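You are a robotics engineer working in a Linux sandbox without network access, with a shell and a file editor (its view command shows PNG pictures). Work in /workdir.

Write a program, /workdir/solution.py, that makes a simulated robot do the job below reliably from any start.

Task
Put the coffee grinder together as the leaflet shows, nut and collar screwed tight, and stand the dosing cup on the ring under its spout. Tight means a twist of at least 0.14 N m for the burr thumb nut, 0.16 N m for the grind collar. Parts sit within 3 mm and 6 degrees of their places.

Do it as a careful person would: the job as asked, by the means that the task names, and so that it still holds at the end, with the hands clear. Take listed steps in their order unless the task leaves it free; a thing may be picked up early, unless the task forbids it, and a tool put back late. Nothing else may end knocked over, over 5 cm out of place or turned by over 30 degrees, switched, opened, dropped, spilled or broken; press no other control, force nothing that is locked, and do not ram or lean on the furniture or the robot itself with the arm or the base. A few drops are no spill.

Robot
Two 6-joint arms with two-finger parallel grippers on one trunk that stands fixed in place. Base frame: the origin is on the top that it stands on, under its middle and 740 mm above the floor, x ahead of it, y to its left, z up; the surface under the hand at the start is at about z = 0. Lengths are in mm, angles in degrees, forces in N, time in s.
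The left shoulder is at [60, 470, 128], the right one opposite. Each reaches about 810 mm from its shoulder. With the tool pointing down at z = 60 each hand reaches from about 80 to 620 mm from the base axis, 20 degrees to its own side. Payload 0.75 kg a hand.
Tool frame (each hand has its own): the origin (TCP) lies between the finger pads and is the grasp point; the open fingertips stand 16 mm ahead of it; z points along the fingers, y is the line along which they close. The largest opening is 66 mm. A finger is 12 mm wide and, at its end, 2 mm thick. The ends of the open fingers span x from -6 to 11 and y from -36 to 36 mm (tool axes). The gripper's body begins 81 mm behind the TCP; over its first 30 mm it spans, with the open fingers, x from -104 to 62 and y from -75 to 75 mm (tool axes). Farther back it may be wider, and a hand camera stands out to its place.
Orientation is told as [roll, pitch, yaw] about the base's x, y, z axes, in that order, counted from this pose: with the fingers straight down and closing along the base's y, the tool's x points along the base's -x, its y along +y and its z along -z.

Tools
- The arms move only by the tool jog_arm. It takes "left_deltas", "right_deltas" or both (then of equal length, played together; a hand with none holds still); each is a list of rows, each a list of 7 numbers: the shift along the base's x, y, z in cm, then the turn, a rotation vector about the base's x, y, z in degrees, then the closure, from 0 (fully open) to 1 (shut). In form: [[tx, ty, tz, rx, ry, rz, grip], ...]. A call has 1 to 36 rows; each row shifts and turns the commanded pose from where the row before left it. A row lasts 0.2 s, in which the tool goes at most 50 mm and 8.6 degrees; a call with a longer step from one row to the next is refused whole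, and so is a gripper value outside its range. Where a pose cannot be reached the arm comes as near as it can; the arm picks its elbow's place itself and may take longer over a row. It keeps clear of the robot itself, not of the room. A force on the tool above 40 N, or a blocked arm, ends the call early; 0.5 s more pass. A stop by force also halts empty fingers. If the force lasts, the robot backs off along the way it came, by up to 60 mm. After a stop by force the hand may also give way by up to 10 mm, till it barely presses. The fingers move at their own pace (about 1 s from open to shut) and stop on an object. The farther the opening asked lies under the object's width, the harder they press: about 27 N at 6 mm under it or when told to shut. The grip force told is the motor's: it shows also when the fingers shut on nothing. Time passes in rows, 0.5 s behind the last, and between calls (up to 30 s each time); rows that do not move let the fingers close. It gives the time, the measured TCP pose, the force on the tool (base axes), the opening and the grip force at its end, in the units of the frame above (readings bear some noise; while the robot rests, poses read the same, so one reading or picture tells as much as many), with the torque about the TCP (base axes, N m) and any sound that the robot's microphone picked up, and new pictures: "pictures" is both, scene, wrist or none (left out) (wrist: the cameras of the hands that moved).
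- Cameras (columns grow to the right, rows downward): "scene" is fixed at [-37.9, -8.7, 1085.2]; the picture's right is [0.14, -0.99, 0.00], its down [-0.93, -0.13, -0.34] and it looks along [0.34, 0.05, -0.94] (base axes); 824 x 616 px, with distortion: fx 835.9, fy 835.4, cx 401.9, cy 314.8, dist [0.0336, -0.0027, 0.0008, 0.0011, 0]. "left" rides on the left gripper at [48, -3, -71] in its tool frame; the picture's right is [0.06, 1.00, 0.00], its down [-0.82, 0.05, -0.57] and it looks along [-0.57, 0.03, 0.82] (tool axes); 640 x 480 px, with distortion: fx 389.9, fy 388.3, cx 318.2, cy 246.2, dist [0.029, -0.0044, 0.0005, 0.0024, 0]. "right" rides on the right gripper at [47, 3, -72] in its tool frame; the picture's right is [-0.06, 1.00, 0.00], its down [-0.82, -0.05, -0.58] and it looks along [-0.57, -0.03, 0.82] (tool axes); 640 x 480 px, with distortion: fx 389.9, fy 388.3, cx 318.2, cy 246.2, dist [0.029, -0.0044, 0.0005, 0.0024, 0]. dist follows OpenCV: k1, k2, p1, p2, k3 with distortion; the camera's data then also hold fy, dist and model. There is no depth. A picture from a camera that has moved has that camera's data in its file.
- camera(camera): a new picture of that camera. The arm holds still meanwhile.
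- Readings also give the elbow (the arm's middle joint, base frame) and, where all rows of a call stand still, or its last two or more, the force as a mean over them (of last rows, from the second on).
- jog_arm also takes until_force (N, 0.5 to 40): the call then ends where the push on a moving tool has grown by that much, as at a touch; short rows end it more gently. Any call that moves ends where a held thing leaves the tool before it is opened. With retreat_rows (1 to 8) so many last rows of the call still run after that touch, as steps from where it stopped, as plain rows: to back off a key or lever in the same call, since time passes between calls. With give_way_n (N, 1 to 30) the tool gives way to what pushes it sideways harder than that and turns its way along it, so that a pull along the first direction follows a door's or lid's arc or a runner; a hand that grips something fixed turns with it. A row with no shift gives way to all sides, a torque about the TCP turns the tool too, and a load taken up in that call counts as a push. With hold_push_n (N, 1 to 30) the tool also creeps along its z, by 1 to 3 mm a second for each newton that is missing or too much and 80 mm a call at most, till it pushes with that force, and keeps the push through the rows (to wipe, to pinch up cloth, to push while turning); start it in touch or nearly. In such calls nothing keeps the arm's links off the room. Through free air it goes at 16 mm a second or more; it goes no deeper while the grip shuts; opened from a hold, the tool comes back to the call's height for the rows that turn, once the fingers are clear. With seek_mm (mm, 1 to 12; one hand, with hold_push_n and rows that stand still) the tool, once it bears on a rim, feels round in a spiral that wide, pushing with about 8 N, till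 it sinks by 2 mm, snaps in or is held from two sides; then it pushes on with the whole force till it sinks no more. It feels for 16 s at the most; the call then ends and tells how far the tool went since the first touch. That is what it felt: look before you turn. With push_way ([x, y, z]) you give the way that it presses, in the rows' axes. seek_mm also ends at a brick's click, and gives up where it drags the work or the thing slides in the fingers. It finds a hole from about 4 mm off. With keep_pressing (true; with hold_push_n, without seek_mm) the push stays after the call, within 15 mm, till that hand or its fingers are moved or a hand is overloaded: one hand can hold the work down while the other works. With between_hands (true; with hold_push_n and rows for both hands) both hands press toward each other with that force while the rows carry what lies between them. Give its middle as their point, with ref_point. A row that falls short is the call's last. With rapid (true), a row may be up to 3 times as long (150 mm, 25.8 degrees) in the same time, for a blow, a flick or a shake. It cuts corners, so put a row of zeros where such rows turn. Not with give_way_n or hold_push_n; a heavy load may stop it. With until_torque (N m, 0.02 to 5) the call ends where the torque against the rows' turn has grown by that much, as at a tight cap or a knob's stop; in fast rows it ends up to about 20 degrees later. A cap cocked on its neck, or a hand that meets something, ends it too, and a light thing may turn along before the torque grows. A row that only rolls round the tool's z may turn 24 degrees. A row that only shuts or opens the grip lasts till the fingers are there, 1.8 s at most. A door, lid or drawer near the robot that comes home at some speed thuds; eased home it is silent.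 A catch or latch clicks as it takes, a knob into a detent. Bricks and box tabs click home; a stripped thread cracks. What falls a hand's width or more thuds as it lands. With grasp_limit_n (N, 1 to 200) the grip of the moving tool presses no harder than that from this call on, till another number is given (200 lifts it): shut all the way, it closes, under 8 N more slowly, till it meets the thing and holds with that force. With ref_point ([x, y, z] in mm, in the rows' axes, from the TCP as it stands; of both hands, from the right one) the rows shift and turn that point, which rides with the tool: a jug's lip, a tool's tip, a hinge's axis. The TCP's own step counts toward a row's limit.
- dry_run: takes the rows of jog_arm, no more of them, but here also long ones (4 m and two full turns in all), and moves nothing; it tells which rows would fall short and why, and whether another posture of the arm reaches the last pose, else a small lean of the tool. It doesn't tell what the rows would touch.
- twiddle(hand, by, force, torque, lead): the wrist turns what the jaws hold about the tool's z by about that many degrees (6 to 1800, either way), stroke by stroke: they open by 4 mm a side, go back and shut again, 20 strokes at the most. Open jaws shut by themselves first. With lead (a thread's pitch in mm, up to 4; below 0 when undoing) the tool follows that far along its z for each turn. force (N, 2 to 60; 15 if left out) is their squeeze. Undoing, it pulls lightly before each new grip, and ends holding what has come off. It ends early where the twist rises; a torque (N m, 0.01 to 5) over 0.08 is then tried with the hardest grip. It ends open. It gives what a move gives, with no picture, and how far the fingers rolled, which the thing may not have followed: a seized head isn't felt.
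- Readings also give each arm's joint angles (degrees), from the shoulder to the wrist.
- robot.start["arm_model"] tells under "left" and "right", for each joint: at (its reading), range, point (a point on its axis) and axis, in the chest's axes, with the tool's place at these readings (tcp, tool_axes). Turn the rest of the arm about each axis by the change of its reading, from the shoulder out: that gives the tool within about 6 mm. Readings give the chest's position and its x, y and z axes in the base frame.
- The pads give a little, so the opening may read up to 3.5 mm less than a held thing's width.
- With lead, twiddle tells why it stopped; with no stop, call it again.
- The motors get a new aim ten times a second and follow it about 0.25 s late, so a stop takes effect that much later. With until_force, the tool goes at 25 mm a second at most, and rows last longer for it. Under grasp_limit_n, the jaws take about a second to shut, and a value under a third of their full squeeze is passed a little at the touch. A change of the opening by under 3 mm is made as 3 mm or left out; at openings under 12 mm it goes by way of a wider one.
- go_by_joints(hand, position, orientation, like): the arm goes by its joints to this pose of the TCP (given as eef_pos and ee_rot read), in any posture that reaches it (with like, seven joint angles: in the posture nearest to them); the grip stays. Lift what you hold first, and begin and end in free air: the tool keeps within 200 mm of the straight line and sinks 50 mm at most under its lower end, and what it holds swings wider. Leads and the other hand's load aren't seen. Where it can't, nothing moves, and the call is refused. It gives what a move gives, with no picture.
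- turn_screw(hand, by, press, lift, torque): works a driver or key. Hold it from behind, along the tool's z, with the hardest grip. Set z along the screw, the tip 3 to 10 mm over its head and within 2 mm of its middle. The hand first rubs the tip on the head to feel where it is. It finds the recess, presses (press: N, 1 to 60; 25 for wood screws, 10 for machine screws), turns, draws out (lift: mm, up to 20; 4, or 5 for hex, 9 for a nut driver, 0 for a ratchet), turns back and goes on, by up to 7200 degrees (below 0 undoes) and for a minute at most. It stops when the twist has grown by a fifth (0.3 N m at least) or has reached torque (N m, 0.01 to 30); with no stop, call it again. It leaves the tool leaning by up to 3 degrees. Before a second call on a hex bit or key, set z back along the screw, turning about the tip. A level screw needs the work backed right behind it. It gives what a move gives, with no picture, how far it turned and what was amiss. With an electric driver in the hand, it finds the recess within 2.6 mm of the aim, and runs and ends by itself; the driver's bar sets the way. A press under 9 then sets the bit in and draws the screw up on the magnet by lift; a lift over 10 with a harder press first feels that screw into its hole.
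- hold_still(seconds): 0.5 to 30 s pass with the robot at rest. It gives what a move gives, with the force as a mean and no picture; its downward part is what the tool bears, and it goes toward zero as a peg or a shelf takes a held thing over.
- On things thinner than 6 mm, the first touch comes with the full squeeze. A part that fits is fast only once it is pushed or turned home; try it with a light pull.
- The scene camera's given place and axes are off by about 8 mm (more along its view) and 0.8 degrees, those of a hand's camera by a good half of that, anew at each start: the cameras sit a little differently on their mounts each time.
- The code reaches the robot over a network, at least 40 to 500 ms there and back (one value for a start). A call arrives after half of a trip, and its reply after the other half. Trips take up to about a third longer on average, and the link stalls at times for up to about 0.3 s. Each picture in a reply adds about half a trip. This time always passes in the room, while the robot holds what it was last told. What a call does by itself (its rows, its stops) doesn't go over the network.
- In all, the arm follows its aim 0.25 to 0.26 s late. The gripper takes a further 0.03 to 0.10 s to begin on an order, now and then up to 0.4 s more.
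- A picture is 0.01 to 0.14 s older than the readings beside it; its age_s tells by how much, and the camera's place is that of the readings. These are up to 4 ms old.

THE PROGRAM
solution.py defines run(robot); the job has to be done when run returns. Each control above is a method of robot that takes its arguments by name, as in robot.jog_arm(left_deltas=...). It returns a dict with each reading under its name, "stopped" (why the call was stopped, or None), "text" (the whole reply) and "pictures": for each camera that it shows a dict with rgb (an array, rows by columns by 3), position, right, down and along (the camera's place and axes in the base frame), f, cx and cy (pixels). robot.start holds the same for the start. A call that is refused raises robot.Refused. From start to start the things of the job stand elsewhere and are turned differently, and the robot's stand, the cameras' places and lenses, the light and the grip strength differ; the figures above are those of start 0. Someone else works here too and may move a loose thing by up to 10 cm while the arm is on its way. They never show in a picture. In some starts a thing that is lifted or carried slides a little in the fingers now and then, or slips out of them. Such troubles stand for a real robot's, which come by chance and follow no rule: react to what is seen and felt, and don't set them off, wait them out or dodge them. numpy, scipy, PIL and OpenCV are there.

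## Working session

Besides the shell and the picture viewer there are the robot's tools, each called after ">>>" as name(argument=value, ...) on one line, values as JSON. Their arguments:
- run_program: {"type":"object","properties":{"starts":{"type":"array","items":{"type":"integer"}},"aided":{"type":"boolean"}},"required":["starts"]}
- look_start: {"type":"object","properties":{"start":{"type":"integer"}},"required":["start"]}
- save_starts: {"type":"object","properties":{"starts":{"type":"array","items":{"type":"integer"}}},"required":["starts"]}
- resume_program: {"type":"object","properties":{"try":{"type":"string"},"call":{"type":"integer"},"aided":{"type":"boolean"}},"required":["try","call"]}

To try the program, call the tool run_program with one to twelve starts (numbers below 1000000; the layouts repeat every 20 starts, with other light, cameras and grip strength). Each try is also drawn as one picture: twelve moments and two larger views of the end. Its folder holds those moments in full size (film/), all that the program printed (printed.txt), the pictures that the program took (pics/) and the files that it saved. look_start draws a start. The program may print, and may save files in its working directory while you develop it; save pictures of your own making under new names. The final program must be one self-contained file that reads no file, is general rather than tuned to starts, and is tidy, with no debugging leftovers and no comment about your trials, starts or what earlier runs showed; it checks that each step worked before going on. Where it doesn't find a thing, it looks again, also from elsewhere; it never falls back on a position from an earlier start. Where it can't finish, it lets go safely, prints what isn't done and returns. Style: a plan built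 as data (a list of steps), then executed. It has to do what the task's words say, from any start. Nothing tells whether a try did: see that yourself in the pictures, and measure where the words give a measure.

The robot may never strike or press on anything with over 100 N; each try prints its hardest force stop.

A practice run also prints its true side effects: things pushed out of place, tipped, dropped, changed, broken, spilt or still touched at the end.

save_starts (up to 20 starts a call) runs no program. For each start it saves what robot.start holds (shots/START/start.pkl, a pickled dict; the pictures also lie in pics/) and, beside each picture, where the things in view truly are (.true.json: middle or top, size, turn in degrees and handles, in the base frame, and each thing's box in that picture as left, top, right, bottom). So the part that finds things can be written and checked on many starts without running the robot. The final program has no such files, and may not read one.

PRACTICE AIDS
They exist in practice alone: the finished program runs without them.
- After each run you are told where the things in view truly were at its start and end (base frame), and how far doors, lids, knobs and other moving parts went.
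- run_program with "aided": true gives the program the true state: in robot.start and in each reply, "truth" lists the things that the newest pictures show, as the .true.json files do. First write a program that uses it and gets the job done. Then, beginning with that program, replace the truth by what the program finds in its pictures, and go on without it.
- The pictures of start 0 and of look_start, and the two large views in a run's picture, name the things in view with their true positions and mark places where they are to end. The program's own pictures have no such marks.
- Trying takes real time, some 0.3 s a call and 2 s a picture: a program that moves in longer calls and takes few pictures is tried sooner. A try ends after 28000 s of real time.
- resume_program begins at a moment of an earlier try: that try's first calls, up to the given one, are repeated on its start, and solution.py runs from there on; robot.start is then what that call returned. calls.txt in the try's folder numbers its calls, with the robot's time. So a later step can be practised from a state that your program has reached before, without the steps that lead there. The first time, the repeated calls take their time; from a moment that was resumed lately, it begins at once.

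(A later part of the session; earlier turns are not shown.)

```bash
cd /workdir && sed -n 1,700p solution.py
```

```text
"""Assembles the coffee grinder with two arms and their wrist cameras.

Edge models of the things are fitted to the pictures. One least-squares map holds the places
of the things and the errors of the arms and cameras. PLAN, at the end, lists the steps.
Lengths are in mm, joint angles in radians, other angles in degrees.
"""
from contextlib import suppress
from copy import copy
from dataclasses import dataclass, field
from functools import cached_property, partial
from itertools import product
from operator import itemgetter

import cv2
import numpy as np
from scipy.linalg import block_diag
from scipy.spatial.transform import Rotation

DEG = np.pi / 180
X, Y, Z = np.eye(3)


class Trouble(Exception):
    """A step, or one try at it, did not work."""


MISHAPS = Trouble, ValueError, cv2.error


# ---------------------------------------------------------------- rigid motions

def norm(v):
    return np.linalg.norm(v, axis=-1)


def unit(v):
    return v / np.maximum(norm(v), 1e-9)[..., None]


def frame(rotation, position):
    T = np.eye(4)
    T[:3, :3], T[:3, 3] = rotation, position
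    return T


def shift(position):
    return frame(np.eye(3), position)


def exp(twist):
    return frame(cv2.Rodrigues(np.float64(twist[3:]))[0], twist[:3])


def log(T):
    return np.concatenate([T[:3, 3], Rotation.from_matrix(T[:3, :3]).as_rotvec()])


def turn(axis, degrees):
    return exp(np.r_[0, 0, 0, axis * degrees * DEG])


def inv(T):
    return frame(T[:3, :3].T, -T[:3, :3].T @ T[:3, 3])


def apply(T, points):
    return np.asarray(points, float) @ T[:3, :3].T + T[:3, 3]


def adjoint(T):
    R, (x, y, z) = T[:3, :3], T[:3, 3]
    A = np.zeros((6, 6))
    A[:3, :3] = A[3:, 3:] = R
    A[:3, 3:] = np.array([[0, -z, y], [z, 0, -x], [-y, x, 0]]) @ R
    return A


def spread(across, along, lean, spin):
    """Standard deviations of a pose, across and along its z axis."""
    return np.array([across, across, along, lean * DEG, lean * DEG, spin * DEG])


def bearing(v):
    return np.arctan2(v[1], v[0]) / DEG


def between(a, b):
    return np.arccos(np.clip(unit(a) @ unit(b), -1, 1)) / DEG


def upright(pose):
    return pose[2, 2] > .99


def tool_pose(position, yaw, tilt):
    """Fingers down, then tipped about their closing line to point towards the yaw."""
    return shift(position) @ turn(Z, yaw) @ turn(Y, 180 - tilt)


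# ---------------------------------------------------------------- kinematics

SIDE = {"left": 1, "right": -1}
UPPER_ARM, FOREARM, HAND = np.array([59.5, 0, 300]), 300, 199.8
JOINT_AXES = (2, 1, 1, 2, 1, 2)
JOINT_STEPS = (0 * Z, 0 * Z, UPPER_ARM, FOREARM * Z, 0 * Z, HAND * Z)
JOINT_RANGE = np.array([[-150, -85, 30, -130, 15, -165], [150, 66, 160, 130, 122, 165]]) * DEG


def chain(q):
    """The frames of the joints, from the shoulder, for one or many postures."""
    q = np.asarray(q)
    frames, T = [], np.eye(4)
    for joint, (axis, step) in enumerate(zip(JOINT_AXES[:q.shape[-1]], JOINT_STEPS)):
        M = np.tile(shift(step), q.shape[:-1] + (1, 1))
        i, j = (axis + 1) % 3, (axis + 2) % 3
        M[..., i, i] = M[..., j, j] = np.cos(q[..., joint])
        M[..., j, i] = np.sin(q[..., joint])
        M[..., i, j] = -M[..., j, i]
        T = T @ M
        frames.append(T)
    return frames


def posture(T):
    """The elbow-up joint angles for one or many tool poses seen from the shoulder; NaN if out of reach."""
    x, y, z = np.moveaxis(T[..., :3, 3] - HAND * T[..., :3, 2], -1, 0)
    upper, crook = norm(UPPER_ARM), np.arctan2(UPPER_ARM[0], UPPER_ARM[2])
    cosine = (x * x + y * y + z * z - upper ** 2 - FOREARM ** 2) / (2 * upper * FOREARM)
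    bend = np.arccos(np.where(abs(cosine) <= 1, cosine, np.nan))
    lift = np.arctan2(np.hypot(x, y), z) - crook - np.arctan2(FOREARM * np.sin(bend), upper + FOREARM * cosine)
    arm = [np.arctan2(y, x), lift, bend + crook]
    M = chain(np.stack(arm, -1))[-1].swapaxes(-1, -2) @ T
    wrist = [np.arctan2(M[..., 1, 2], M[..., 0, 2]), np.arccos(np.clip(M[..., 2, 2], -1, 1)),
             np.arctan2(M[..., 2, 1], -M[..., 2, 0])]
    return np.stack(arm + wrist, -1)


def comfort(q):
    """By how many degrees a posture keeps within the joints' ranges; NaN if it is out of reach."""
    return np.minimum(q - JOINT_RANGE[0], JOINT_RANGE[1] - q).min(-1) / DEG


class Rig:
    """Where an arm and its camera truly are: errors of its base, joint zeros and camera mount."""
    SIGMA = np.r_[spread(5, 4, .6, .6), np.array([.8, .8, 1.2, 3, 2.5, 2]) * DEG, spread(4, 8, 1, 1)]

    def __init__(self, hand):
        side = SIDE[hand]
        self.shoulder = np.array([60, 470 * side, 127.9])
        along, right = unit(np.array([-.574, .035 * side, .818])), np.array([.06 * side, .998, 0])
        down = unit(np.cross(along, right))
        self.design = frame(np.c_[np.cross(down, along), down, along], [47.5, -2.9 * side, -72])
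        self.correct(np.zeros(18))

    def correct(self, errors):
        self.errors = errors
        self.base = shift(self.shoulder) @ exp(errors[:6])
        self.mount = self.design @ exp(errors[12:])

    def frames(self, q):
        return [self.base @ T for T in chain(q + self.errors[6:12])]

    def tool(self, q):
        return self.frames(q)[-1]

    def joints(self, T):
        return posture(inv(self.base) @ T) - self.errors[6:12]

    def twists(self, q):
        """The tool pose and its world twists for the errors of the base and of each joint."""
        frames = np.array(self.frames(q))
        axes = frames[range(6), :3, JOINT_AXES]
        joints = np.hstack([np.cross(frames[:, :3, 3], axes), axes]).T
        return frames[-1], np.hstack([adjoint(shift(self.base[:3, 3])), joints])


# ---------------------------------------------------------------- shapes
# A shape tells its edges as seen from an eye (rows of a point and a direction), the signed
# distance of points from its surface, some points of its skin, the attitudes it can rest in,
# and how far its sizes may be off (flaw).

def circle(centre, radius, count):
    angle = (np.arange(count) + .5) * 2 * np.pi / count
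    out = np.c_[np.cos(angle), np.sin(angle), 0 * angle]
    return np.hstack([centre + radius * out, np.cross(Z, out)])


def segment(a, b, count):
    a, b = np.asarray(a, float), np.asarray(b, float)
    share = (np.arange(count)[:, None] + .5) / count
    return np.hstack([a + (b - a) * share, np.tile(unit(b - a), (count, 1))])


def flanks(centre, low, high, eye, count):
    """The two outlines of a cone given by its (radius, height) at both ends."""
    (r0, z0), (r1, z1), e = low, high, eye - centre
    cosine = (r0 + (r0 - r1) * (z0 - e[2]) / (z1 - z0)) / max(norm(e[:2]), 1e-6)
    if abs(cosine) >= 1:
        return []
    angles = np.arctan2(e[1], e[0]) + np.array([1, -1]) * np.arccos(cosine)
    ways = np.c_[np.cos(angles), np.sin(angles), 0 * angles]
    return [segment(centre + r0 * u + z0 * Z, centre + r1 * u + z1 * Z, count) for u in ways]


def capsule_distance(points, a, b, radius):
    a, b = np.asarray(a, float), np.asarray(b, float)
    share = np.clip((points - a) @ (b - a) / ((b - a) @ (b - a)), 0, 1)
    return norm(points - a - share[..., None] * (b - a)) - radius


class Box:
    """A box with rounded edges."""
    flaw = 1.5

    def __init__(self, centre, half, fillet):
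        self.centre, self.core, self.fillet = np.array(centre, float), np.array(half) - fillet, fillet
        self.radius, self.widest = norm(np.array(half)), max(half)
        steps = np.array(list(product((-1, -.5, 0, .5, 1), repeat=3)))
        self.skin = self.centre + steps[(abs(steps) == 1).sum(1) >= 2] * half
        self.rests = [turn(Z, yaw) for yaw in range(0, 180, 15)]

    def edges(self, eye):
        lines = []
        for axis, si, sj in product(range(3), (1, -1), (1, -1)):
            i, j = (axis + 1) % 3, (axis + 2) % 3
            middle = self.centre.copy()
            middle[[i, j]] += self.core[[i, j]] * (si, sj)
            e, half = (eye - middle)[[i, j]], self.core[axis] * np.eye(3)[axis]
            opening = np.arccos(min(self.fillet / norm(e), 1))
            for angle in np.arctan2(e[1], e[0]) + np.array([opening, -opening]):
                if np.cos(angle) * si > 0 and np.sin(angle) * sj > 0:
                    middle[[i, j]] += self.fillet * np.cos(angle), self.fillet * np.sin(angle)
                    lines.append(segment(middle - half, middle + half, 1 + int(self.core[axis] / 4)))
                    break
        return np.vstack(lines)

    def distance(self, points):
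        over = abs(points - self.centre) - self.core
        return norm(np.maximum(over, 0)) + np.minimum(over.max(-1), 0) - self.fillet


class Leaflet(Box):
    """A leaning sheet that faces the robot; the box behind it takes in its props."""

    def __init__(self):
        super().__init__([90, 0, 148.5], [90, 210, 148.5], 1)
        self.skin = self.skin[self.skin[:, 0] == 0]
        self.rests = [turn(Z, yaw) @ turn(Y, 26.8) for yaw in range(-50, 51, 10)]

    def edges(self, eye):
        corners = np.array([(0, -210, 0), (0, 210, 0), (0, 210, 297), (0, -210, 297)])
        return np.vstack([segment(a, b, 40) for a, b in zip(corners, np.roll(corners, 1, 0))])


class Turned:
    """A body of revolution: its (radius, height) outline, and which corners and sides show."""
    GRID, PAD = 5, 6
    flaw, ends = .12, [np.eye(4)]

    def __init__(self, outline, rims, sides, overturns=True):
        self.outline, self.rims, self.sides = np.array(outline, float), rims, sides
        self.widest, self.height = self.outline.max(0)
        self.centre, self.radius = Z * self.height / 2, np.hypot(self.widest, self.height / 2)
        hull = cv2.convexHull(np.float32(np.vstack([self.outline, [(0, 0), (0, self.height)]])))[:, 0]
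        self.skin = np.vstack([circle(z * Z, r, 12)[:, :3] for r, z in hull if r > 0])
        self.rests = [np.eye(4)]
        for a, b in zip(hull, np.roll(hull, -1, 0)):
            along = unit(b - a)
            if max(a[0], b[0]) > 0 and min(a[1], b[1]) < self.height and norm(b - a) > 9 and along[0] < .9:
                self.rests += [turn(Z, yaw) @ turn(Y, bearing(along)) for yaw in range(0, 360, 15)]
        self.rests += [turn(Y, 180)] * overturns

    def edges(self, eye):
        corners = self.outline
        lines = [circle(corners[i, 1] * Z, corners[i, 0], int(24 + corners[i, 0])) for i in self.rims]
        for i in self.sides:
            count = 3 + int(abs(corners[i + 1, 1] - corners[i, 1]) / 3)
            lines += flanks(0 * Z, corners[i], corners[i + 1], eye, count)
        return np.vstack(lines)

    @cached_property
    def distances(self):
        size = np.int32((np.array([self.height, self.widest]) + 2 * self.PAD) * self.GRID)
        solid = np.zeros(size, np.uint8)
        cv2.fillPoly(solid, [np.int32((self.outline + (0, self.PAD)) * self.GRID * 8)], 1, shift=3)
        outside, inside = (cv2.distanceTransform(m, cv2.DIST_L2, 0) for m in (1 - solid, solid))
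        return (outside - np.maximum(inside - 1, 0)) / self.GRID

    def distance(self, points):
        cell = np.stack([points[..., 2] + self.PAD, norm(points[..., :2])], -1) * self.GRID
        near = np.clip(cell, 0, np.array(self.distances.shape) - 1)
        i = np.rint(near).astype(int)
        beyond = norm(cell - near) / self.GRID
        value = self.distances[i[..., 0], i[..., 1]]
        return np.where(beyond > 0, np.maximum(np.hypot(value, beyond), value + .7 * beyond), value)


class Coil(Turned):
    """A spring, alike at both ends. Only its outline gives edges, since its turns would pass for rims."""
    PITCH, flaw = 3.05, .35

    def __init__(self, radius, height):
        super().__init__([(0, 0), (radius, 0), (radius, height), (0, height)], [], [], overturns=False)
        self.rests, self.ends = self.rests[:13], [np.eye(4), shift(height * Z) @ turn(Y, 180)]

    def edges(self, eye):
        low, high = 1.5, self.height - .9
        lines = flanks(0 * Z, (self.widest, low), (self.widest, high), eye, 16)
        for z, way in ((low, -1), (high, 1)):
            rim = circle(z * Z, self.widest, 24)
            facing = ((eye - rim[:, :3]) * rim[:, :3] * (1, 1, 0)).sum(1) > 0
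            lines.append(rim[facing != ((eye[2] - z) * way > 0)])
        return np.vstack(lines)

    def front(self, eye):
        """Points on the side that faces the eye, each with the phase of the winding there."""
        angles, heights = np.meshgrid(bearing(eye) * DEG + np.linspace(-.8, .8, 5), np.arange(3, self.height - 2, .5))
        points = np.stack([self.widest * np.cos(angles), self.widest * np.sin(angles), heights,
                           2 * np.pi * heights / self.PITCH - angles], -1)
        return points.reshape(-1, 4)


class Grinder:
    """The grinder about the foot of its axis, with its spout towards -y, and the parts fitted so far."""
    SEAT, FLOOR, POCKET_FLOOR, SHAFT_TOP = 146.1, 126.9, 133.1, 169.3
    POCKETS = [apply(turn(Z, angle), 24 * X) for angle in (90, 210, 330)]
    RING = np.array([0, -93.3, 10.3])
    SPOUT = [(0, -50, 104), (0, -83, 99), (0, -91, 89)]
    plate = Box([0, -28.6, 5.5], [61.1, 106.3, 4.8], 2)
    body = Box([0, 9.8, 68], [57.7, 64.5, 59], 12.2)
    seat = Turned([(0, 120), (31.9, 120), (31.9, SEAT), (16.55, SEAT), (16.55, FLOOR), (3.85, FLOOR),
                   (3.85, SHAFT_TOP - .6), (3.2, SHAFT_TOP), (0, SHAFT_TOP)], rims=[2, 3, 4, 6], sides=[])
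    centre, widest, flaw = np.array([0, -20., 70]), 60, .12

    def __init__(self):
        self.parts, self.skin = [], np.vstack([self.plate.skin, self.body.skin, self.seat.skin])
        self.radius, self.height = 150, self.SHAFT_TOP

    def add(self, shape, foot):
        self.parts.append((shape, foot))
        self.skin = np.vstack([self.skin, shape.skin + foot])
        self.radius, self.height = norm(self.skin - self.centre).max(), self.skin[:, 2].max()

    def edges(self, eye):
        lines = [part.edges(eye) for part in (self.plate, self.body, self.seat)]
        lines += [shape.edges(eye - foot) + np.r_[foot, 0, 0, 0] for shape, foot in self.parts]
        lines += [circle(self.RING, radius, 40) for radius in (27.95, 30.85)]
        for pocket in self.POCKETS:
            lines += [circle(pocket + z * Z, 5.2, 20) for z in (self.SEAT, self.POCKET_FLOOR)]
        return np.vstack(lines + flanks(0 * Z, (3.85, 136), (3.85, 167), eye, 10))

    def distance(self, points):
        seat, depth = self.seat.distance(points), points[..., 2] - self.POCKET_FLOOR
        for pocket in self.POCKETS:
            seat = np.maximum(seat, np.minimum(5.2 - norm(points[..., :2] - pocket[:2]), depth))
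        spout = [capsule_distance(points, a, b, 10.5) for a, b in zip(self.SPOUT, self.SPOUT[1:])]
        parts = [shape.distance(points - foot) for shape, foot in self.parts]
        return np.min([self.plate.distance(points), self.body.distance(points), seat] + spout + parts, axis=0)


class Fingers:
    """The fingers at one opening, in the tool frame."""
    TIP = 16.4
    centre, radius, widest, flaw = np.array([3., 0, 0]), 60, 60, .12
< truncated lines 365-401 >
...85, 25.8), (7, 28), (0, 28)],
             rims=[1, 3, 4, 5, 6, 7], sides=[1, 5])
CUP = Turned([(0, .3), (27, .3), (26.8, 57.7), (26, 57.7), (24, 2), (0, 2)], rims=[1, 2], sides=[1],
             overturns=False)


# ---------------------------------------------------------------- fitting edge models to pictures

class Picture:
    """A wrist picture with the joint angles of both arms at that time."""
    TONES = np.float32([[.33, .33, .33], [-.5, 1, -.5], [.45, 0, -.45]])
    BINS = 8

    def __init__(self, data, hand, joints):
        self.rgb, self.hand, self.joints = data["rgb"], hand, joints
        self.focal = np.array([data["f"], data["fy"]])
        self.middle = np.array([data["cx"], data["cy"]])
        self.lens = np.array(data["dist"])
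        self.free = np.ones(self.rgb.shape[:2], np.uint8)

    @cached_property
    def tone(self):
        """Log brightness, greenness and warmth."""
        return np.log(cv2.GaussianBlur(np.float32(self.rgb), (0, 0), .7) + 30) @ self.TONES.T

    @cached_property
    def texture(self):
        return self.tone[..., 0] - cv2.GaussianBlur(self.tone[..., 0], (0, 0), 3)

    @cached_property
    def hues(self):
        """The same picture with edges by colour alone, for a thing whose highlights outshine its outline."""
        twin = copy(self)
        twin.texture, twin.tone = self.texture, cv2.GaussianBlur(self.tone * np.float32([0, 8, 3]), (0, 0), 1.5)
        twin.__dict__.pop("ridges", None)
        return twin

    @cached_property
    def ridges(self):
        """How well each pixel bears out an edge, for each direction of the edge's normal."""
        gx, gy = (cv2.Sobel(self.tone, cv2.CV_32F, *order, scale=1 / 8) for order in ((1, 0), (0, 1)))
        xx, xy, yy = (gx * gx).sum(2), (gx * gy).sum(2), (gy * gy).sum(2)
        maps = []
        for angle in np.arange(self.BINS) * 2 * np.pi / self.BINS:
            aligned = np.maximum((xx - yy) * float(np.cos(angle)) + 2 * xy * float(np.sin(angle)), 0)
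            strength = (aligned / (xx + yy + .025 ** 2)) ** 2
            maps.append(np.uint8(255 * cv2.GaussianBlur(strength, (0, 0), 1)) * self.free)
        return np.array(maps)

    @cached_property
    def table_tone(self):
        """The tones that the bare table would have, on a coarse grid."""
        tones = self.tone[4::8, 4::8]
        green = (tones[..., 1] > .06) & (abs(tones[..., 2]) < .1) & (self.free[4::8, 4::8] > 0)
        usual = np.median(tones[green] if green.any() else tones.reshape(-1, 3), axis=0)
        weight = np.float32(np.dstack([green & (abs(tones[..., 0] - usual[0]) < .4)] * 3))
        total, share = (cv2.GaussianBlur(image, (0, 0), 4) for image in (tones * weight, weight))
        return (total + .02 * usual) / (share + .02)

    def coloured(self, colours):
        """The pixels whose tones, counted from the table's, lie within the bounds of one of the colours."""
        tone = self.tone - cv2.resize(self.table_tone, self.free.shape[::-1])
        return np.max([cv2.inRange(tone, *np.float64(bounds).T.copy()) for bounds in colours], axis=0) & self.free

    def project(self, points):
        depth = np.maximum(points[..., 2], 1.)
        x, y = np.clip(points[..., 0] / depth, -2, 2), np.clip(points[..., 1] / depth, -2, 2)
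        r, (k1, k2, p1, p2, _) = x * x + y * y, self.lens
        gain = 1 + k1 * r + k2 * r * r
        return np.stack([x * gain + 2 * p1 * x * y + p2 * (r + 2 * x * x),
                         y * gain + p1 * (r + 2 * y * y) + 2 * p2 * x * y], -1) * self.focal + self.middle

    def rays(self, pixels):
        plain = (np.float64(pixels).reshape(-1, 1, 2) - self.middle) / self.focal
        xy = cv2.undistortPoints(plain, np.eye(3), self.lens).reshape(-1, 2)
        return unit(np.c_[xy, np.ones(len(xy))])

    def read(self, image, pixels):
        i = np.rint(pixels).astype(int)
        return image[i[..., 1].clip(0, image.shape[0] - 1), i[..., 0].clip(0, image.shape[1] - 1)]

    def usable(self, pixels):
        inside = (pixels > 3) & (pixels < np.array(self.free.shape[::-1]) - 4)
        return inside.all(-1) & (self.read(self.free, pixels) > 0)

    def hide(self, mask, points, margin):
        """Blanks the outline of these points, given in the camera's frame."""
        points = points[points[:, 2] > 5]
        if len(points) > 2:
            hull = cv2.convexHull(np.int32(self.project(points)))
            cv2.fillPoly(mask, [hull], 0)
            cv2.polylines(mask, [hull], True, 0, 2 * margin + 1)

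    def offsets(self, pixels, normals, width):
        """How far the nearest edge lies along each normal, and how far it can be trusted."""
        reach = int(2.5 * width + 1.5)
        steps = np.arange(-reach - 2., reach + 3)
        line = pixels[:, None] + steps[:, None] * normals[:, None]
        sideways = normals[:, None, ::-1] * (1, -1)
        profile = sum(cv2.remap(self.tone, np.float32(line + k * sideways), None, cv2.INTER_LINEAR,
                                borderMode=cv2.BORDER_REPLICATE) for k in (-1.5, 0, 1.5)) / 3
        slope = norm(profile[:, 2:] - profile[:, :-2]) / 2
        before, here, after = slope[:, :-2], slope[:, 1:-1], slope[:, 2:]
        peak = (here > before) & (here >= after) & self.usable(line[:, 2:-2])
        place = steps[2:-2] + peak * (before - after) / np.minimum(before - 2 * here + after, -1e-9) / 2
        weight = (peak * here ** 2 / (here ** 2 + .03 ** 2) * np.sqrt(here / .1).clip(0, 1.5)
                  * np.exp(-.5 * (place / width) ** 2))
        total = weight.sum(1)
        return (weight * place).sum(1) / (total + 1e-12), total / (total + .15)


RAY_STEPS = np.cumsum(np.linspace(.6, 9, 50))


def unhidden(rows, pose, blockers):
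    """The rows whose points, given in the frame of a pose, no (shape, pose) pair hides from the camera."""
    for blocker, where in blockers:
        start = apply(inv(where) @ pose, rows[:, :3])
        towards = inv(where)[:3, 3] - start
        way, length = unit(towards), norm(towards)
        closest = ((blocker.centre - start) * way).sum(1).clip(0, length)
        near = np.flatnonzero(norm(start + closest[:, None] * way - blocker.centre) < blocker.radius)
        if len(near):
            steps = np.maximum(closest[near] - blocker.radius, 0)[:, None] + RAY_STEPS
            steps = np.minimum(steps, length[near, None])[:, :int(12 + 3.2 * blocker.radius ** .5)]
            gaps = blocker.distance(start[near, None] + steps[..., None] * way[near, None])
            hit = (gaps < np.minimum(.06 * steps * (where is not pose), 2.5) - .25).any(1)
            rows = np.delete(rows, near[hit], axis=0)
    return rows[apply(pose, rows[:, :3])[:, 2] > 20]


def visible_edges(shape, pose, others):
    itself = [] if isinstance(shape, Coil) else [(shape, pose)]
    return unhidden(shape.edges(inv(pose)[:3, 3]), pose, itself + list(others))


def imaged(picture, pose, lines):
    """The pixels of edges and their normals in the picture."""
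    pixels = picture.project(apply(pose, lines[:, :3]))
    along = unit(picture.project(apply(pose, lines[:, :3] + .1 * lines[:, 3:])) - pixels)
    return pixels, along[:, ::-1] * (1, -1)


def pixel_slopes(picture, pose, points, normals):
    """How far points move along the normals in the picture for a twist of their body."""
    seen = apply(pose, points)
    scaled = normals * picture.focal / seen[:, 2:]
    slope = np.c_[scaled, -(scaled * seen[:, :2]).sum(1) / seen[:, 2]] @ pose[:3, :3]
    return np.hstack([slope, np.cross(points, slope)])


@dataclass
class Fit:
    """A pose in the camera's frame; the picture asks for rows @ twist = values."""
    pose: np.ndarray
    rows: np.ndarray
    values: np.ndarray
    support: float
    count: int
    surprise: float

    @property
    def merit(self):
        return self.support - .003 * self.surprise ** 2


def slide(picture, shape, pose, covariance, others):
    """Shifts the outline over the picture, as far as the covariance allows, to where it fits best."""
    lines = visible_edges(shape, pose, others)
    if len(lines) < 12:
        return 0, pose
    pixels, normals = imaged(picture, pose, lines[::1 + len(lines) // 160])
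    slopes = pixel_slopes(picture, pose, np.tile(shape.centre, (2, 1)), np.eye(2))
    doubt = slopes @ covariance @ slopes.T + .25 * np.eye(2)
    span = np.minimum(3.5 * np.sqrt(np.diag(doubt)), 70).astype(int) // 2
    moves = 2 * np.array(list(product(*(range(-s, s + 1) for s in span))))
    bins = np.rint(np.arctan2(normals[:, 1], normals[:, 0]) * picture.BINS / np.pi).astype(int) % picture.BINS
    at = np.rint(pixels).astype(int) + moves[:, None]
    height, width = picture.free.shape
    found = picture.ridges[bins, at[..., 1].clip(0, height - 1), at[..., 0].clip(0, width - 1)]
    usable = picture.usable(at)
    score = (found * usable).sum(1) / 255 / (usable.sum(1) + .15 * len(pixels) + 5)
    score -= .004 * ((moves @ np.linalg.inv(doubt)) * moves).sum(1)
    best = score.argmax()
    return score[best], pose @ exp(covariance @ slopes.T @ np.linalg.solve(doubt, moves[best]))


def winding(picture, coil, pose, others):
    """From 0.5 to 1: how plainly a coil's turns show. Also 1 where the picture cannot resolve them."""
    points = unhidden(coil.front(inv(pose)[:3, 3]), pose, others)
    pixels = picture.project(apply(pose, points[:, :3]))
    usable = picture.usable(pixels)
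    pitch = norm(np.subtract(*picture.project(apply(pose, [coil.centre, coil.centre + coil.PITCH * Z]))))
    if pitch < 4.5 or usable.sum() < 40:
        return 1
    waves = np.tanh(5 * picture.read(picture.texture, pixels)) * np.exp(1j * points[:, 3])
    return min(.5 + 6 * abs(waves[usable].mean()), 1)


def refine(picture, shape, pose, expected, covariance, others):
    """Draws the edges of a shape onto those of the picture."""
    prior = np.linalg.inv(covariance)
    for step, width in enumerate((3, 3, 2, 2, 1.4, 1.4, 1, 1, .8, .8, .8, .8)):
        if step in (0, 4, 8):
            lines = visible_edges(shape, pose, others)
            lines = lines[picture.usable(imaged(picture, pose, lines)[0])]
            if len(lines) < 12:
                return None
        pixels, normals = imaged(picture, pose, lines)
        offsets, trust = picture.offsets(pixels, normals, width)
        slopes = pixel_slopes(picture, pose, lines[:, :3], normals)
        weighted = slopes.T * trust / (.4 ** 2 * (1 + len(lines) / 40))
        information, pull = weighted @ slopes, weighted @ offsets
        departure = log(inv(expected) @ pose)
        twist = np.linalg.solve(information + prior, pull - prior @ departure)
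        pose = pose @ exp(twist)
    size, axes = np.linalg.eigh(information)
    root = np.sqrt(np.maximum(size, 1e-9))
    support = trust.mean() * (winding(picture, shape, pose, others) if isinstance(shape, Coil) else 1)
    return Fit(pose, (axes * root).T, axes.T @ (pull - information @ twist) / root,
               support, len(lines), float(np.sqrt(departure @ prior @ departure)))


def locate(picture, shape, guesses, covariance, others=(), keep=2):
    """The best fit that the guessed poses lead to, or None."""
    slid = sorted(((*slide(picture, shape, guess, covariance, others), guess) for guess in guesses),
                  key=lambda entry: -entry[0])
    fits = [refine(picture, shape, pose, guess, covariance, others) for _, pose, guess in slid[:keep]]
    return max(filter(None, fits), key=lambda fit: fit.merit, default=None)


class Likeness:
    """How a held part looked in its hand's camera: the fine texture at points of its surface."""
    SLIDES = np.array(list(product(np.arange(-5, 5.1, .8), [0], np.arange(-9, 9.1, .6), range(-24, 25, 3))))
    NUDGES = np.array(list(product((0, -1, 1), repeat=4))) * (1, .5, 1, 4)

    def __init__(self, picture, shape, pose, pivot):
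        self.pose, self.pivot = pose, pivot
        outline = picture.project(apply(pose, shape.skin))
        pixels = np.stack(np.meshgrid(*np.linspace(outline.min(0), outline.max(0), 64).T), -1).reshape(-1, 2)
        rays = picture.rays(pixels) @ pose[:3, :3]
        points = np.tile(inv(pose)[:3, 3], (len(rays), 1))
        for _ in range(25):
            points += rays * np.minimum(shape.distance(points), 50)[:, None]
        points = points[(shape.distance(points) < .2) & picture.usable(pixels)]
        self.points = np.random.default_rng(0).permutation(points)
        self.texture = self.sample(picture, np.zeros((1, 4)), None)[0]

    def drop_hidden(self, others):
        rows = unhidden(np.c_[self.points, self.texture], self.pose, others)
        self.points, self.texture = rows[:, :3], rows[:, 3]

    def motions(self, slides):
        """A slide is a shift in the part's frame and a turn about the line between the pads."""
        T = np.tile(np.eye(4), (len(slides), 1, 1))
        T[:, :3, :3] = Rotation.from_rotvec(slides[:, 3:] * DEG * Y).as_matrix()
        T[:, :3, 3] = slides[:, :3] + self.pivot
        return T @ shift(-self.pivot)

    def sample(self, picture, slides, count):
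        poses = self.pose @ self.motions(slides)
        pixels = picture.project(self.points[:count] @ poses[:, :3, :3].swapaxes(1, 2) + poses[:, None, :3, 3])
        return np.tanh(5 * cv2.remap(picture.texture, np.float32(pixels), None, cv2.INTER_LINEAR))

    def merits(self, picture, slides, count=None):
        then = unit(self.texture[:count])
        batches = np.array_split(slides, 1 + len(slides) // 400)
        agreement = [unit(self.sample(picture, some, count)) @ then for some in batches]
        return np.concatenate(agreement) - .02 * norm(slides * (2, 3, .5, .3))

    def track(self, picture):
        """The likeliest slide since then, its merit, and the merit of no slide at all."""
        results = []
        for slide in [np.zeros(4), *self.SLIDES[np.argsort(-self.merits(picture, self.SLIDES, 400))[:4]]]:
            for step in (.4, .4, .2, .2, .1):
                merits = self.merits(picture, slide + step * self.NUDGES)
                slide = slide + step * self.NUDGES[merits.argmax()]
            results.append((slide, merits.max()))
        return *max(results, key=itemgetter(1)), self.merits(picture, np.zeros((1, 4)))[0]


# ---------------------------------------------------------------- the map

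SHOVED, SEATED, LOOSE = spread(4, .01, .01, 2), spread(.7, 1, 1, .01), spread(3.5, 4, 5, .01)


class Place:
    """One stay of a thing: its pose in the world, or in the tool frame of the hand that holds it.

    sigma tells how well the pose was known at first, and drift how the thing may stray from it later.
    """

    def __init__(self, shape, pose, sigma, drift=SHOVED, hand=None):
        self.shape, self.pose, self.expected = shape, pose, pose
        self.sigma, self.drift, self.hand, self.likeness = sigma, drift, hand, None


@dataclass(eq=False)
class Thing:
    """A thing with its colours; a part also has the height and width at which it is pinched."""
```

```bash
cd /workdir && cat src/40_world.py
```

```text
# ---------------------------------------------------------------- the map

SHOVED, SEATED, LOOSE = spread(4, .01, .01, 2), spread(.7, 1, 1, .01), spread(3.5, 4, 5, .01)


class Place:
    """One stay of a thing: its pose in the world, or in the tool frame of the hand that holds it.

    sigma tells how well the pose was known at first, and drift how the thing may stray from it later.
    """

    def __init__(self, shape, pose, sigma, drift=SHOVED, hand=None):
        self.shape, self.pose, self.expected = shape, pose, pose
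        self.sigma, self.drift, self.hand, self.likeness = sigma, drift, hand, None


@dataclass(eq=False)
class Thing:
    """A thing with its colours; a part also has the height and width at which it is pinched."""
    name: str
    shape: object
    colours: list
    pinch: float = 0
    width: float = 0
    squeeze: float = 200
    place: Place = None
    last_spot: np.ndarray = field(default_factory=lambda: np.zeros(3))
    taken_from: np.ndarray = None
    left_by: tuple = None
    misses: tuple = ()
    reviews: int = 0

    @property
    def middle(self):
        return apply(self.place.pose, self.shape.centre)

    def put(self, pose, sigma, drift=SHOVED, hand=None):
        self.place = Place(self.shape, pose, sigma, drift, hand)
        return self

    def hold(self, hand, pose, shift_sigma, pivot_sigma):
        self.put(pose, np.array([shift_sigma, .25, shift_sigma, .6 * DEG, pivot_sigma * DEG, 1e-4]), None, hand)


def inventory():
    """The things, in the order in which they are sought. A colour bounds brightness, greenness and warmth."""
    red = (-2, 1), (-1, -.24), (.1, 1)
    white = (.15, 1), (-.16, -.05), (-.02, .12)
    pine = (-.2, 1), (-.15, -.02), (.13, .32)
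    blue = (-2, 1), (-.3, .05), (-1, -.14)
    black = (-3, -.55), (-.2, -.01), (-.07, .07)
    oak = (-.6, 1), (-.15, -.01), (.17, .4)
    amber = (-1.1, -.25), (-.15, .01), (.08, .32)
    brass = (-1, 1), (.02, .4), (.2, .7)
    steel = (-.9, 1), (-.2, -.05), (-.06, .06)
    dim = (-2, -.22), (-.2, .04), (-.06, .06)
    return [
        Thing("grinder", Grinder(), [red]),
        Thing("leaflet", Leaflet(), [white]),
        Thing("ring burr", RING, [blue], pinch=25.5, width=57.5),
        Thing("collar", COLLAR, [black], pinch=44.5, width=57.5),
        Thing("lid", LID, [oak], pinch=19, width=17.7),
        Thing("spring block", Box([0, 0, 8], [75, 22, 8], 1), [pine]),
        Thing("hopper", HOPPER, [amber], pinch=56, width=57.5, squeeze=15),
        Thing("cup", CUP, [steel], pinch=42, width=54, squeeze=15),
        Thing("thumb nut", NUT, [brass], pinch=8.5, width=19.9),
        Thing("cone burr", CONE, [steel, dim], pinch=26, width=17.7),
        *(Thing(f"spring {number}", SPRING, [steel], pinch=20, width=9.6) for number in (1, 2, 3)),
    ]


@dataclass
class Sight:
    hand: str
    joints: dict
    place: Place
    pose: np.ndarray
    rows: np.ndarray
    values: np.ndarray


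class World:
    """The things and the rigs, adjusted together to everything that the cameras have seen."""
    JITTER = spread(.25, .25, .05, .05)

    def __init__(self):
        self.rigs = {hand: Rig(hand) for hand in SIDE}
        self.things, self.sights = {thing.name: thing for thing in inventory()}, []
        self.slots = {hand: 18 * i + np.arange(18) for i, hand in enumerate(SIDE)}
        self.covariance = np.diag(np.tile(Rig.SIGMA, 2) ** 2)
        self.grinder, self.wall = self.things["grinder"], 640

    def pose(self, place, joints):
        return self.rigs[place.hand].tool(joints[place.hand]) @ place.pose if place.hand else place.pose

    def camera(self, picture):
        rig = self.rigs[picture.hand]
        return rig.tool(picture.joints[picture.hand]) @ rig.mount

    def predict(self, hand, joints, place):
        """A place's pose in a camera's frame, and its slopes for the errors of both rigs."""
        rig, slopes = self.rigs[hand], np.zeros((6, 36))
        if place.hand == hand:
            seen = inv(rig.mount) @ place.pose
        else:
            pose, (tool, twists) = self.pose(place, joints), rig.twists(joints[hand])
            seen, into = inv(tool @ rig.mount) @ pose, adjoint(inv(pose))
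            slopes[:, self.slots[hand][:12]] = -into @ twists
            if place.hand:
                slopes[:, self.slots[place.hand][:12]] = into @ self.rigs[place.hand].twists(joints[place.hand])[1]
        slopes[:, self.slots[hand][12:]] = -adjoint(inv(seen))
        return seen, slopes

    def noise(self, hand, place, seen):
        """What a single picture may differ by from the map, through the readings and the shape's flaws."""
        shape, flaw = place.shape, place.shape.flaw
        sizing = np.r_[shape.centre - inv(seen)[:3, 3], 0, 0, 0] * flaw / shape.widest
        jitter = adjoint(inv(seen)) * self.JITTER * (place.hand != hand)
        misfit = adjoint(shift(shape.centre)) * spread(flaw / 1.5, flaw * 2, 70 * flaw / shape.radius, .1)
        return np.outer(sizing, sizing) + jitter @ jitter.T + misfit @ misfit.T

    def expect(self, picture, place):
        """Where a place should be in the camera's frame, with the covariance of that."""
        seen, slopes = self.predict(picture.hand, picture.joints, place)
        if place in self.slots:
            index, slopes = np.r_[:36, self.slots[place]], np.hstack([slopes, np.eye(6)])
            doubt = slopes @ self.covariance[np.ix_(index, index)] @ slopes.T
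        else:
            doubt = slopes @ self.covariance[:36, :36] @ slopes.T + np.diag(place.sigma ** 2)
        return seen, 2 * doubt + self.noise(picture.hand, place, seen)

    def known(self, *but):
        return [thing for thing in self.things.values() if thing.place and thing not in but]

    def blockers(self, picture, but):
        view = inv(self.camera(picture))
        return [(thing.shape, view @ self.pose(thing.place, picture.joints)) for thing in self.known(but)]

    def record(self, picture, place, fit):
        noise = self.noise(picture.hand, place, fit.pose)
        whiten = np.linalg.inv(np.linalg.cholesky(np.eye(6) + fit.rows @ noise @ fit.rows.T))
        self.sights.append(Sight(picture.hand, picture.joints, place, fit.pose,
                                 whiten @ fit.rows, whiten @ fit.values))
        if place not in self.slots:
            self.slots[place] = len(self.covariance) + np.arange(6)
            self.covariance = block_diag(self.covariance, np.diag(place.sigma ** 2))

    def adjust(self, rounds=2):
        """Robust Gauss-Newton steps over all rigs and places."""
        places = list(self.slots)[2:]
        weight = np.concatenate([Rig.SIGMA] * 2 + [place.sigma for place in places]) ** -2.
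        for _ in range(rounds):
            departure = np.concatenate([rig.errors for rig in self.rigs.values()]
                                       + [log(inv(place.expected) @ place.pose) for place in places])
            normal, pull = np.diag(weight), -weight * departure
            for sight in self.sights:
                seen, slopes = self.predict(sight.hand, sight.joints, sight.place)
                miss = sight.values - sight.rows @ log(inv(sight.pose) @ seen)
                rows, index = sight.rows @ np.hstack([slopes, np.eye(6)]), np.r_[:36, self.slots[sight.place]]
                trust = 1 / np.sqrt(1 + miss @ miss / 9)
                normal[np.ix_(index, index)] += trust * rows.T @ rows
                pull[index] += trust * rows.T @ miss
            self.covariance = np.linalg.inv(normal)
            step = self.covariance @ pull
            for hand, rig in self.rigs.items():
                rig.correct(rig.errors + step[self.slots[hand]])
            for place in places:
                place.pose = place.pose @ exp(step[self.slots[place]])

    def fit(self, picture, thing, place=None):
        """Fits a thing's edges near where it is expected; None if too little of it shows."""
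        place = place or thing.place
        seen, covariance = self.expect(picture, place)
        if isinstance(thing.shape, Coil) and abs(self.pose(place, picture.joints)[2, 2]) < .3:
            picture = picture.hues
        return locate(picture, thing.shape, [seen], covariance, self.blockers(picture, thing))

    def sight(self, picture, thing, least=.5):
        """Enters a picture of a thing in the map; returns the fit, or None if there is no good one."""
        fit = self.fit(picture, thing)
        if fit is None or fit.support < least:
            return None
        self.record(picture, thing.place, fit)
        return fit

    def follow(self, picture, thing):
        """Corrects the map by a picture of a thing. True: it shows; False: it is gone; None: no telling."""
        old = thing.place
        if old.hand == picture.hand:
            return self.follow_load(picture, thing)
        places = [old] if old.drift is None else [old, Place(thing.shape, old.pose, old.drift, old.drift)]
        options = [(fit, place) for place in places if (fit := self.fit(picture, thing, place))]
        note("     follow", picture.hand, thing.name, [(round(f.support, 2), round(f.surprise, 1), f.count) for f, _ in options])
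        if not options:
            return None
        fit, place = max(options, key=lambda option: option[0].merit + .05 * (option[1] is old))
        if fit.support < .5:
            return None if fit.support > .36 or fit.count < 25 else False
        thing.place = place
        self.record(picture, place, fit)
        self.adjust(1 + (place is not old))
        note("       moved" if place is not old else "       same", log(inv(places[-1].expected) @ place.pose) / [1, 1, 1, DEG, DEG, DEG])
        return True

    def follow_load(self, picture, part):
        """Follows a part in the camera's own hand, where it looks the same for as long as it does not slide."""
        old, steady = part.place, False
        if old.likeness:
            old.likeness.drop_hidden(self.blockers(picture, part))
        if old.likeness and len(old.likeness.points) > 50:
            slide, merit, unmoved = old.likeness.track(picture)
            steady = .12 < merit < unmoved + .1
            note("     track" if steady else "     SLID", part.name, slide, merit, unmoved)
            if not steady:
                doubt = .4 * norm(slide * (1, 1, .6, .2)) + 12 * max(.35 - merit, 0)
                motion = old.likeness.motions(slide[None] * (merit > .5))[0]
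                part.hold(old.hand, old.pose @ motion, .5 + doubt, 1 + 2 * doubt)
        if not steady and not isinstance(part.shape, Coil) and self.sight(picture, part):
            self.adjust()
        seen = self.predict(picture.hand, picture.joints, part.place)[0]
        part.place.likeness = Likeness(picture, part.shape, seen, part.pinch * Z)
        return steady
```

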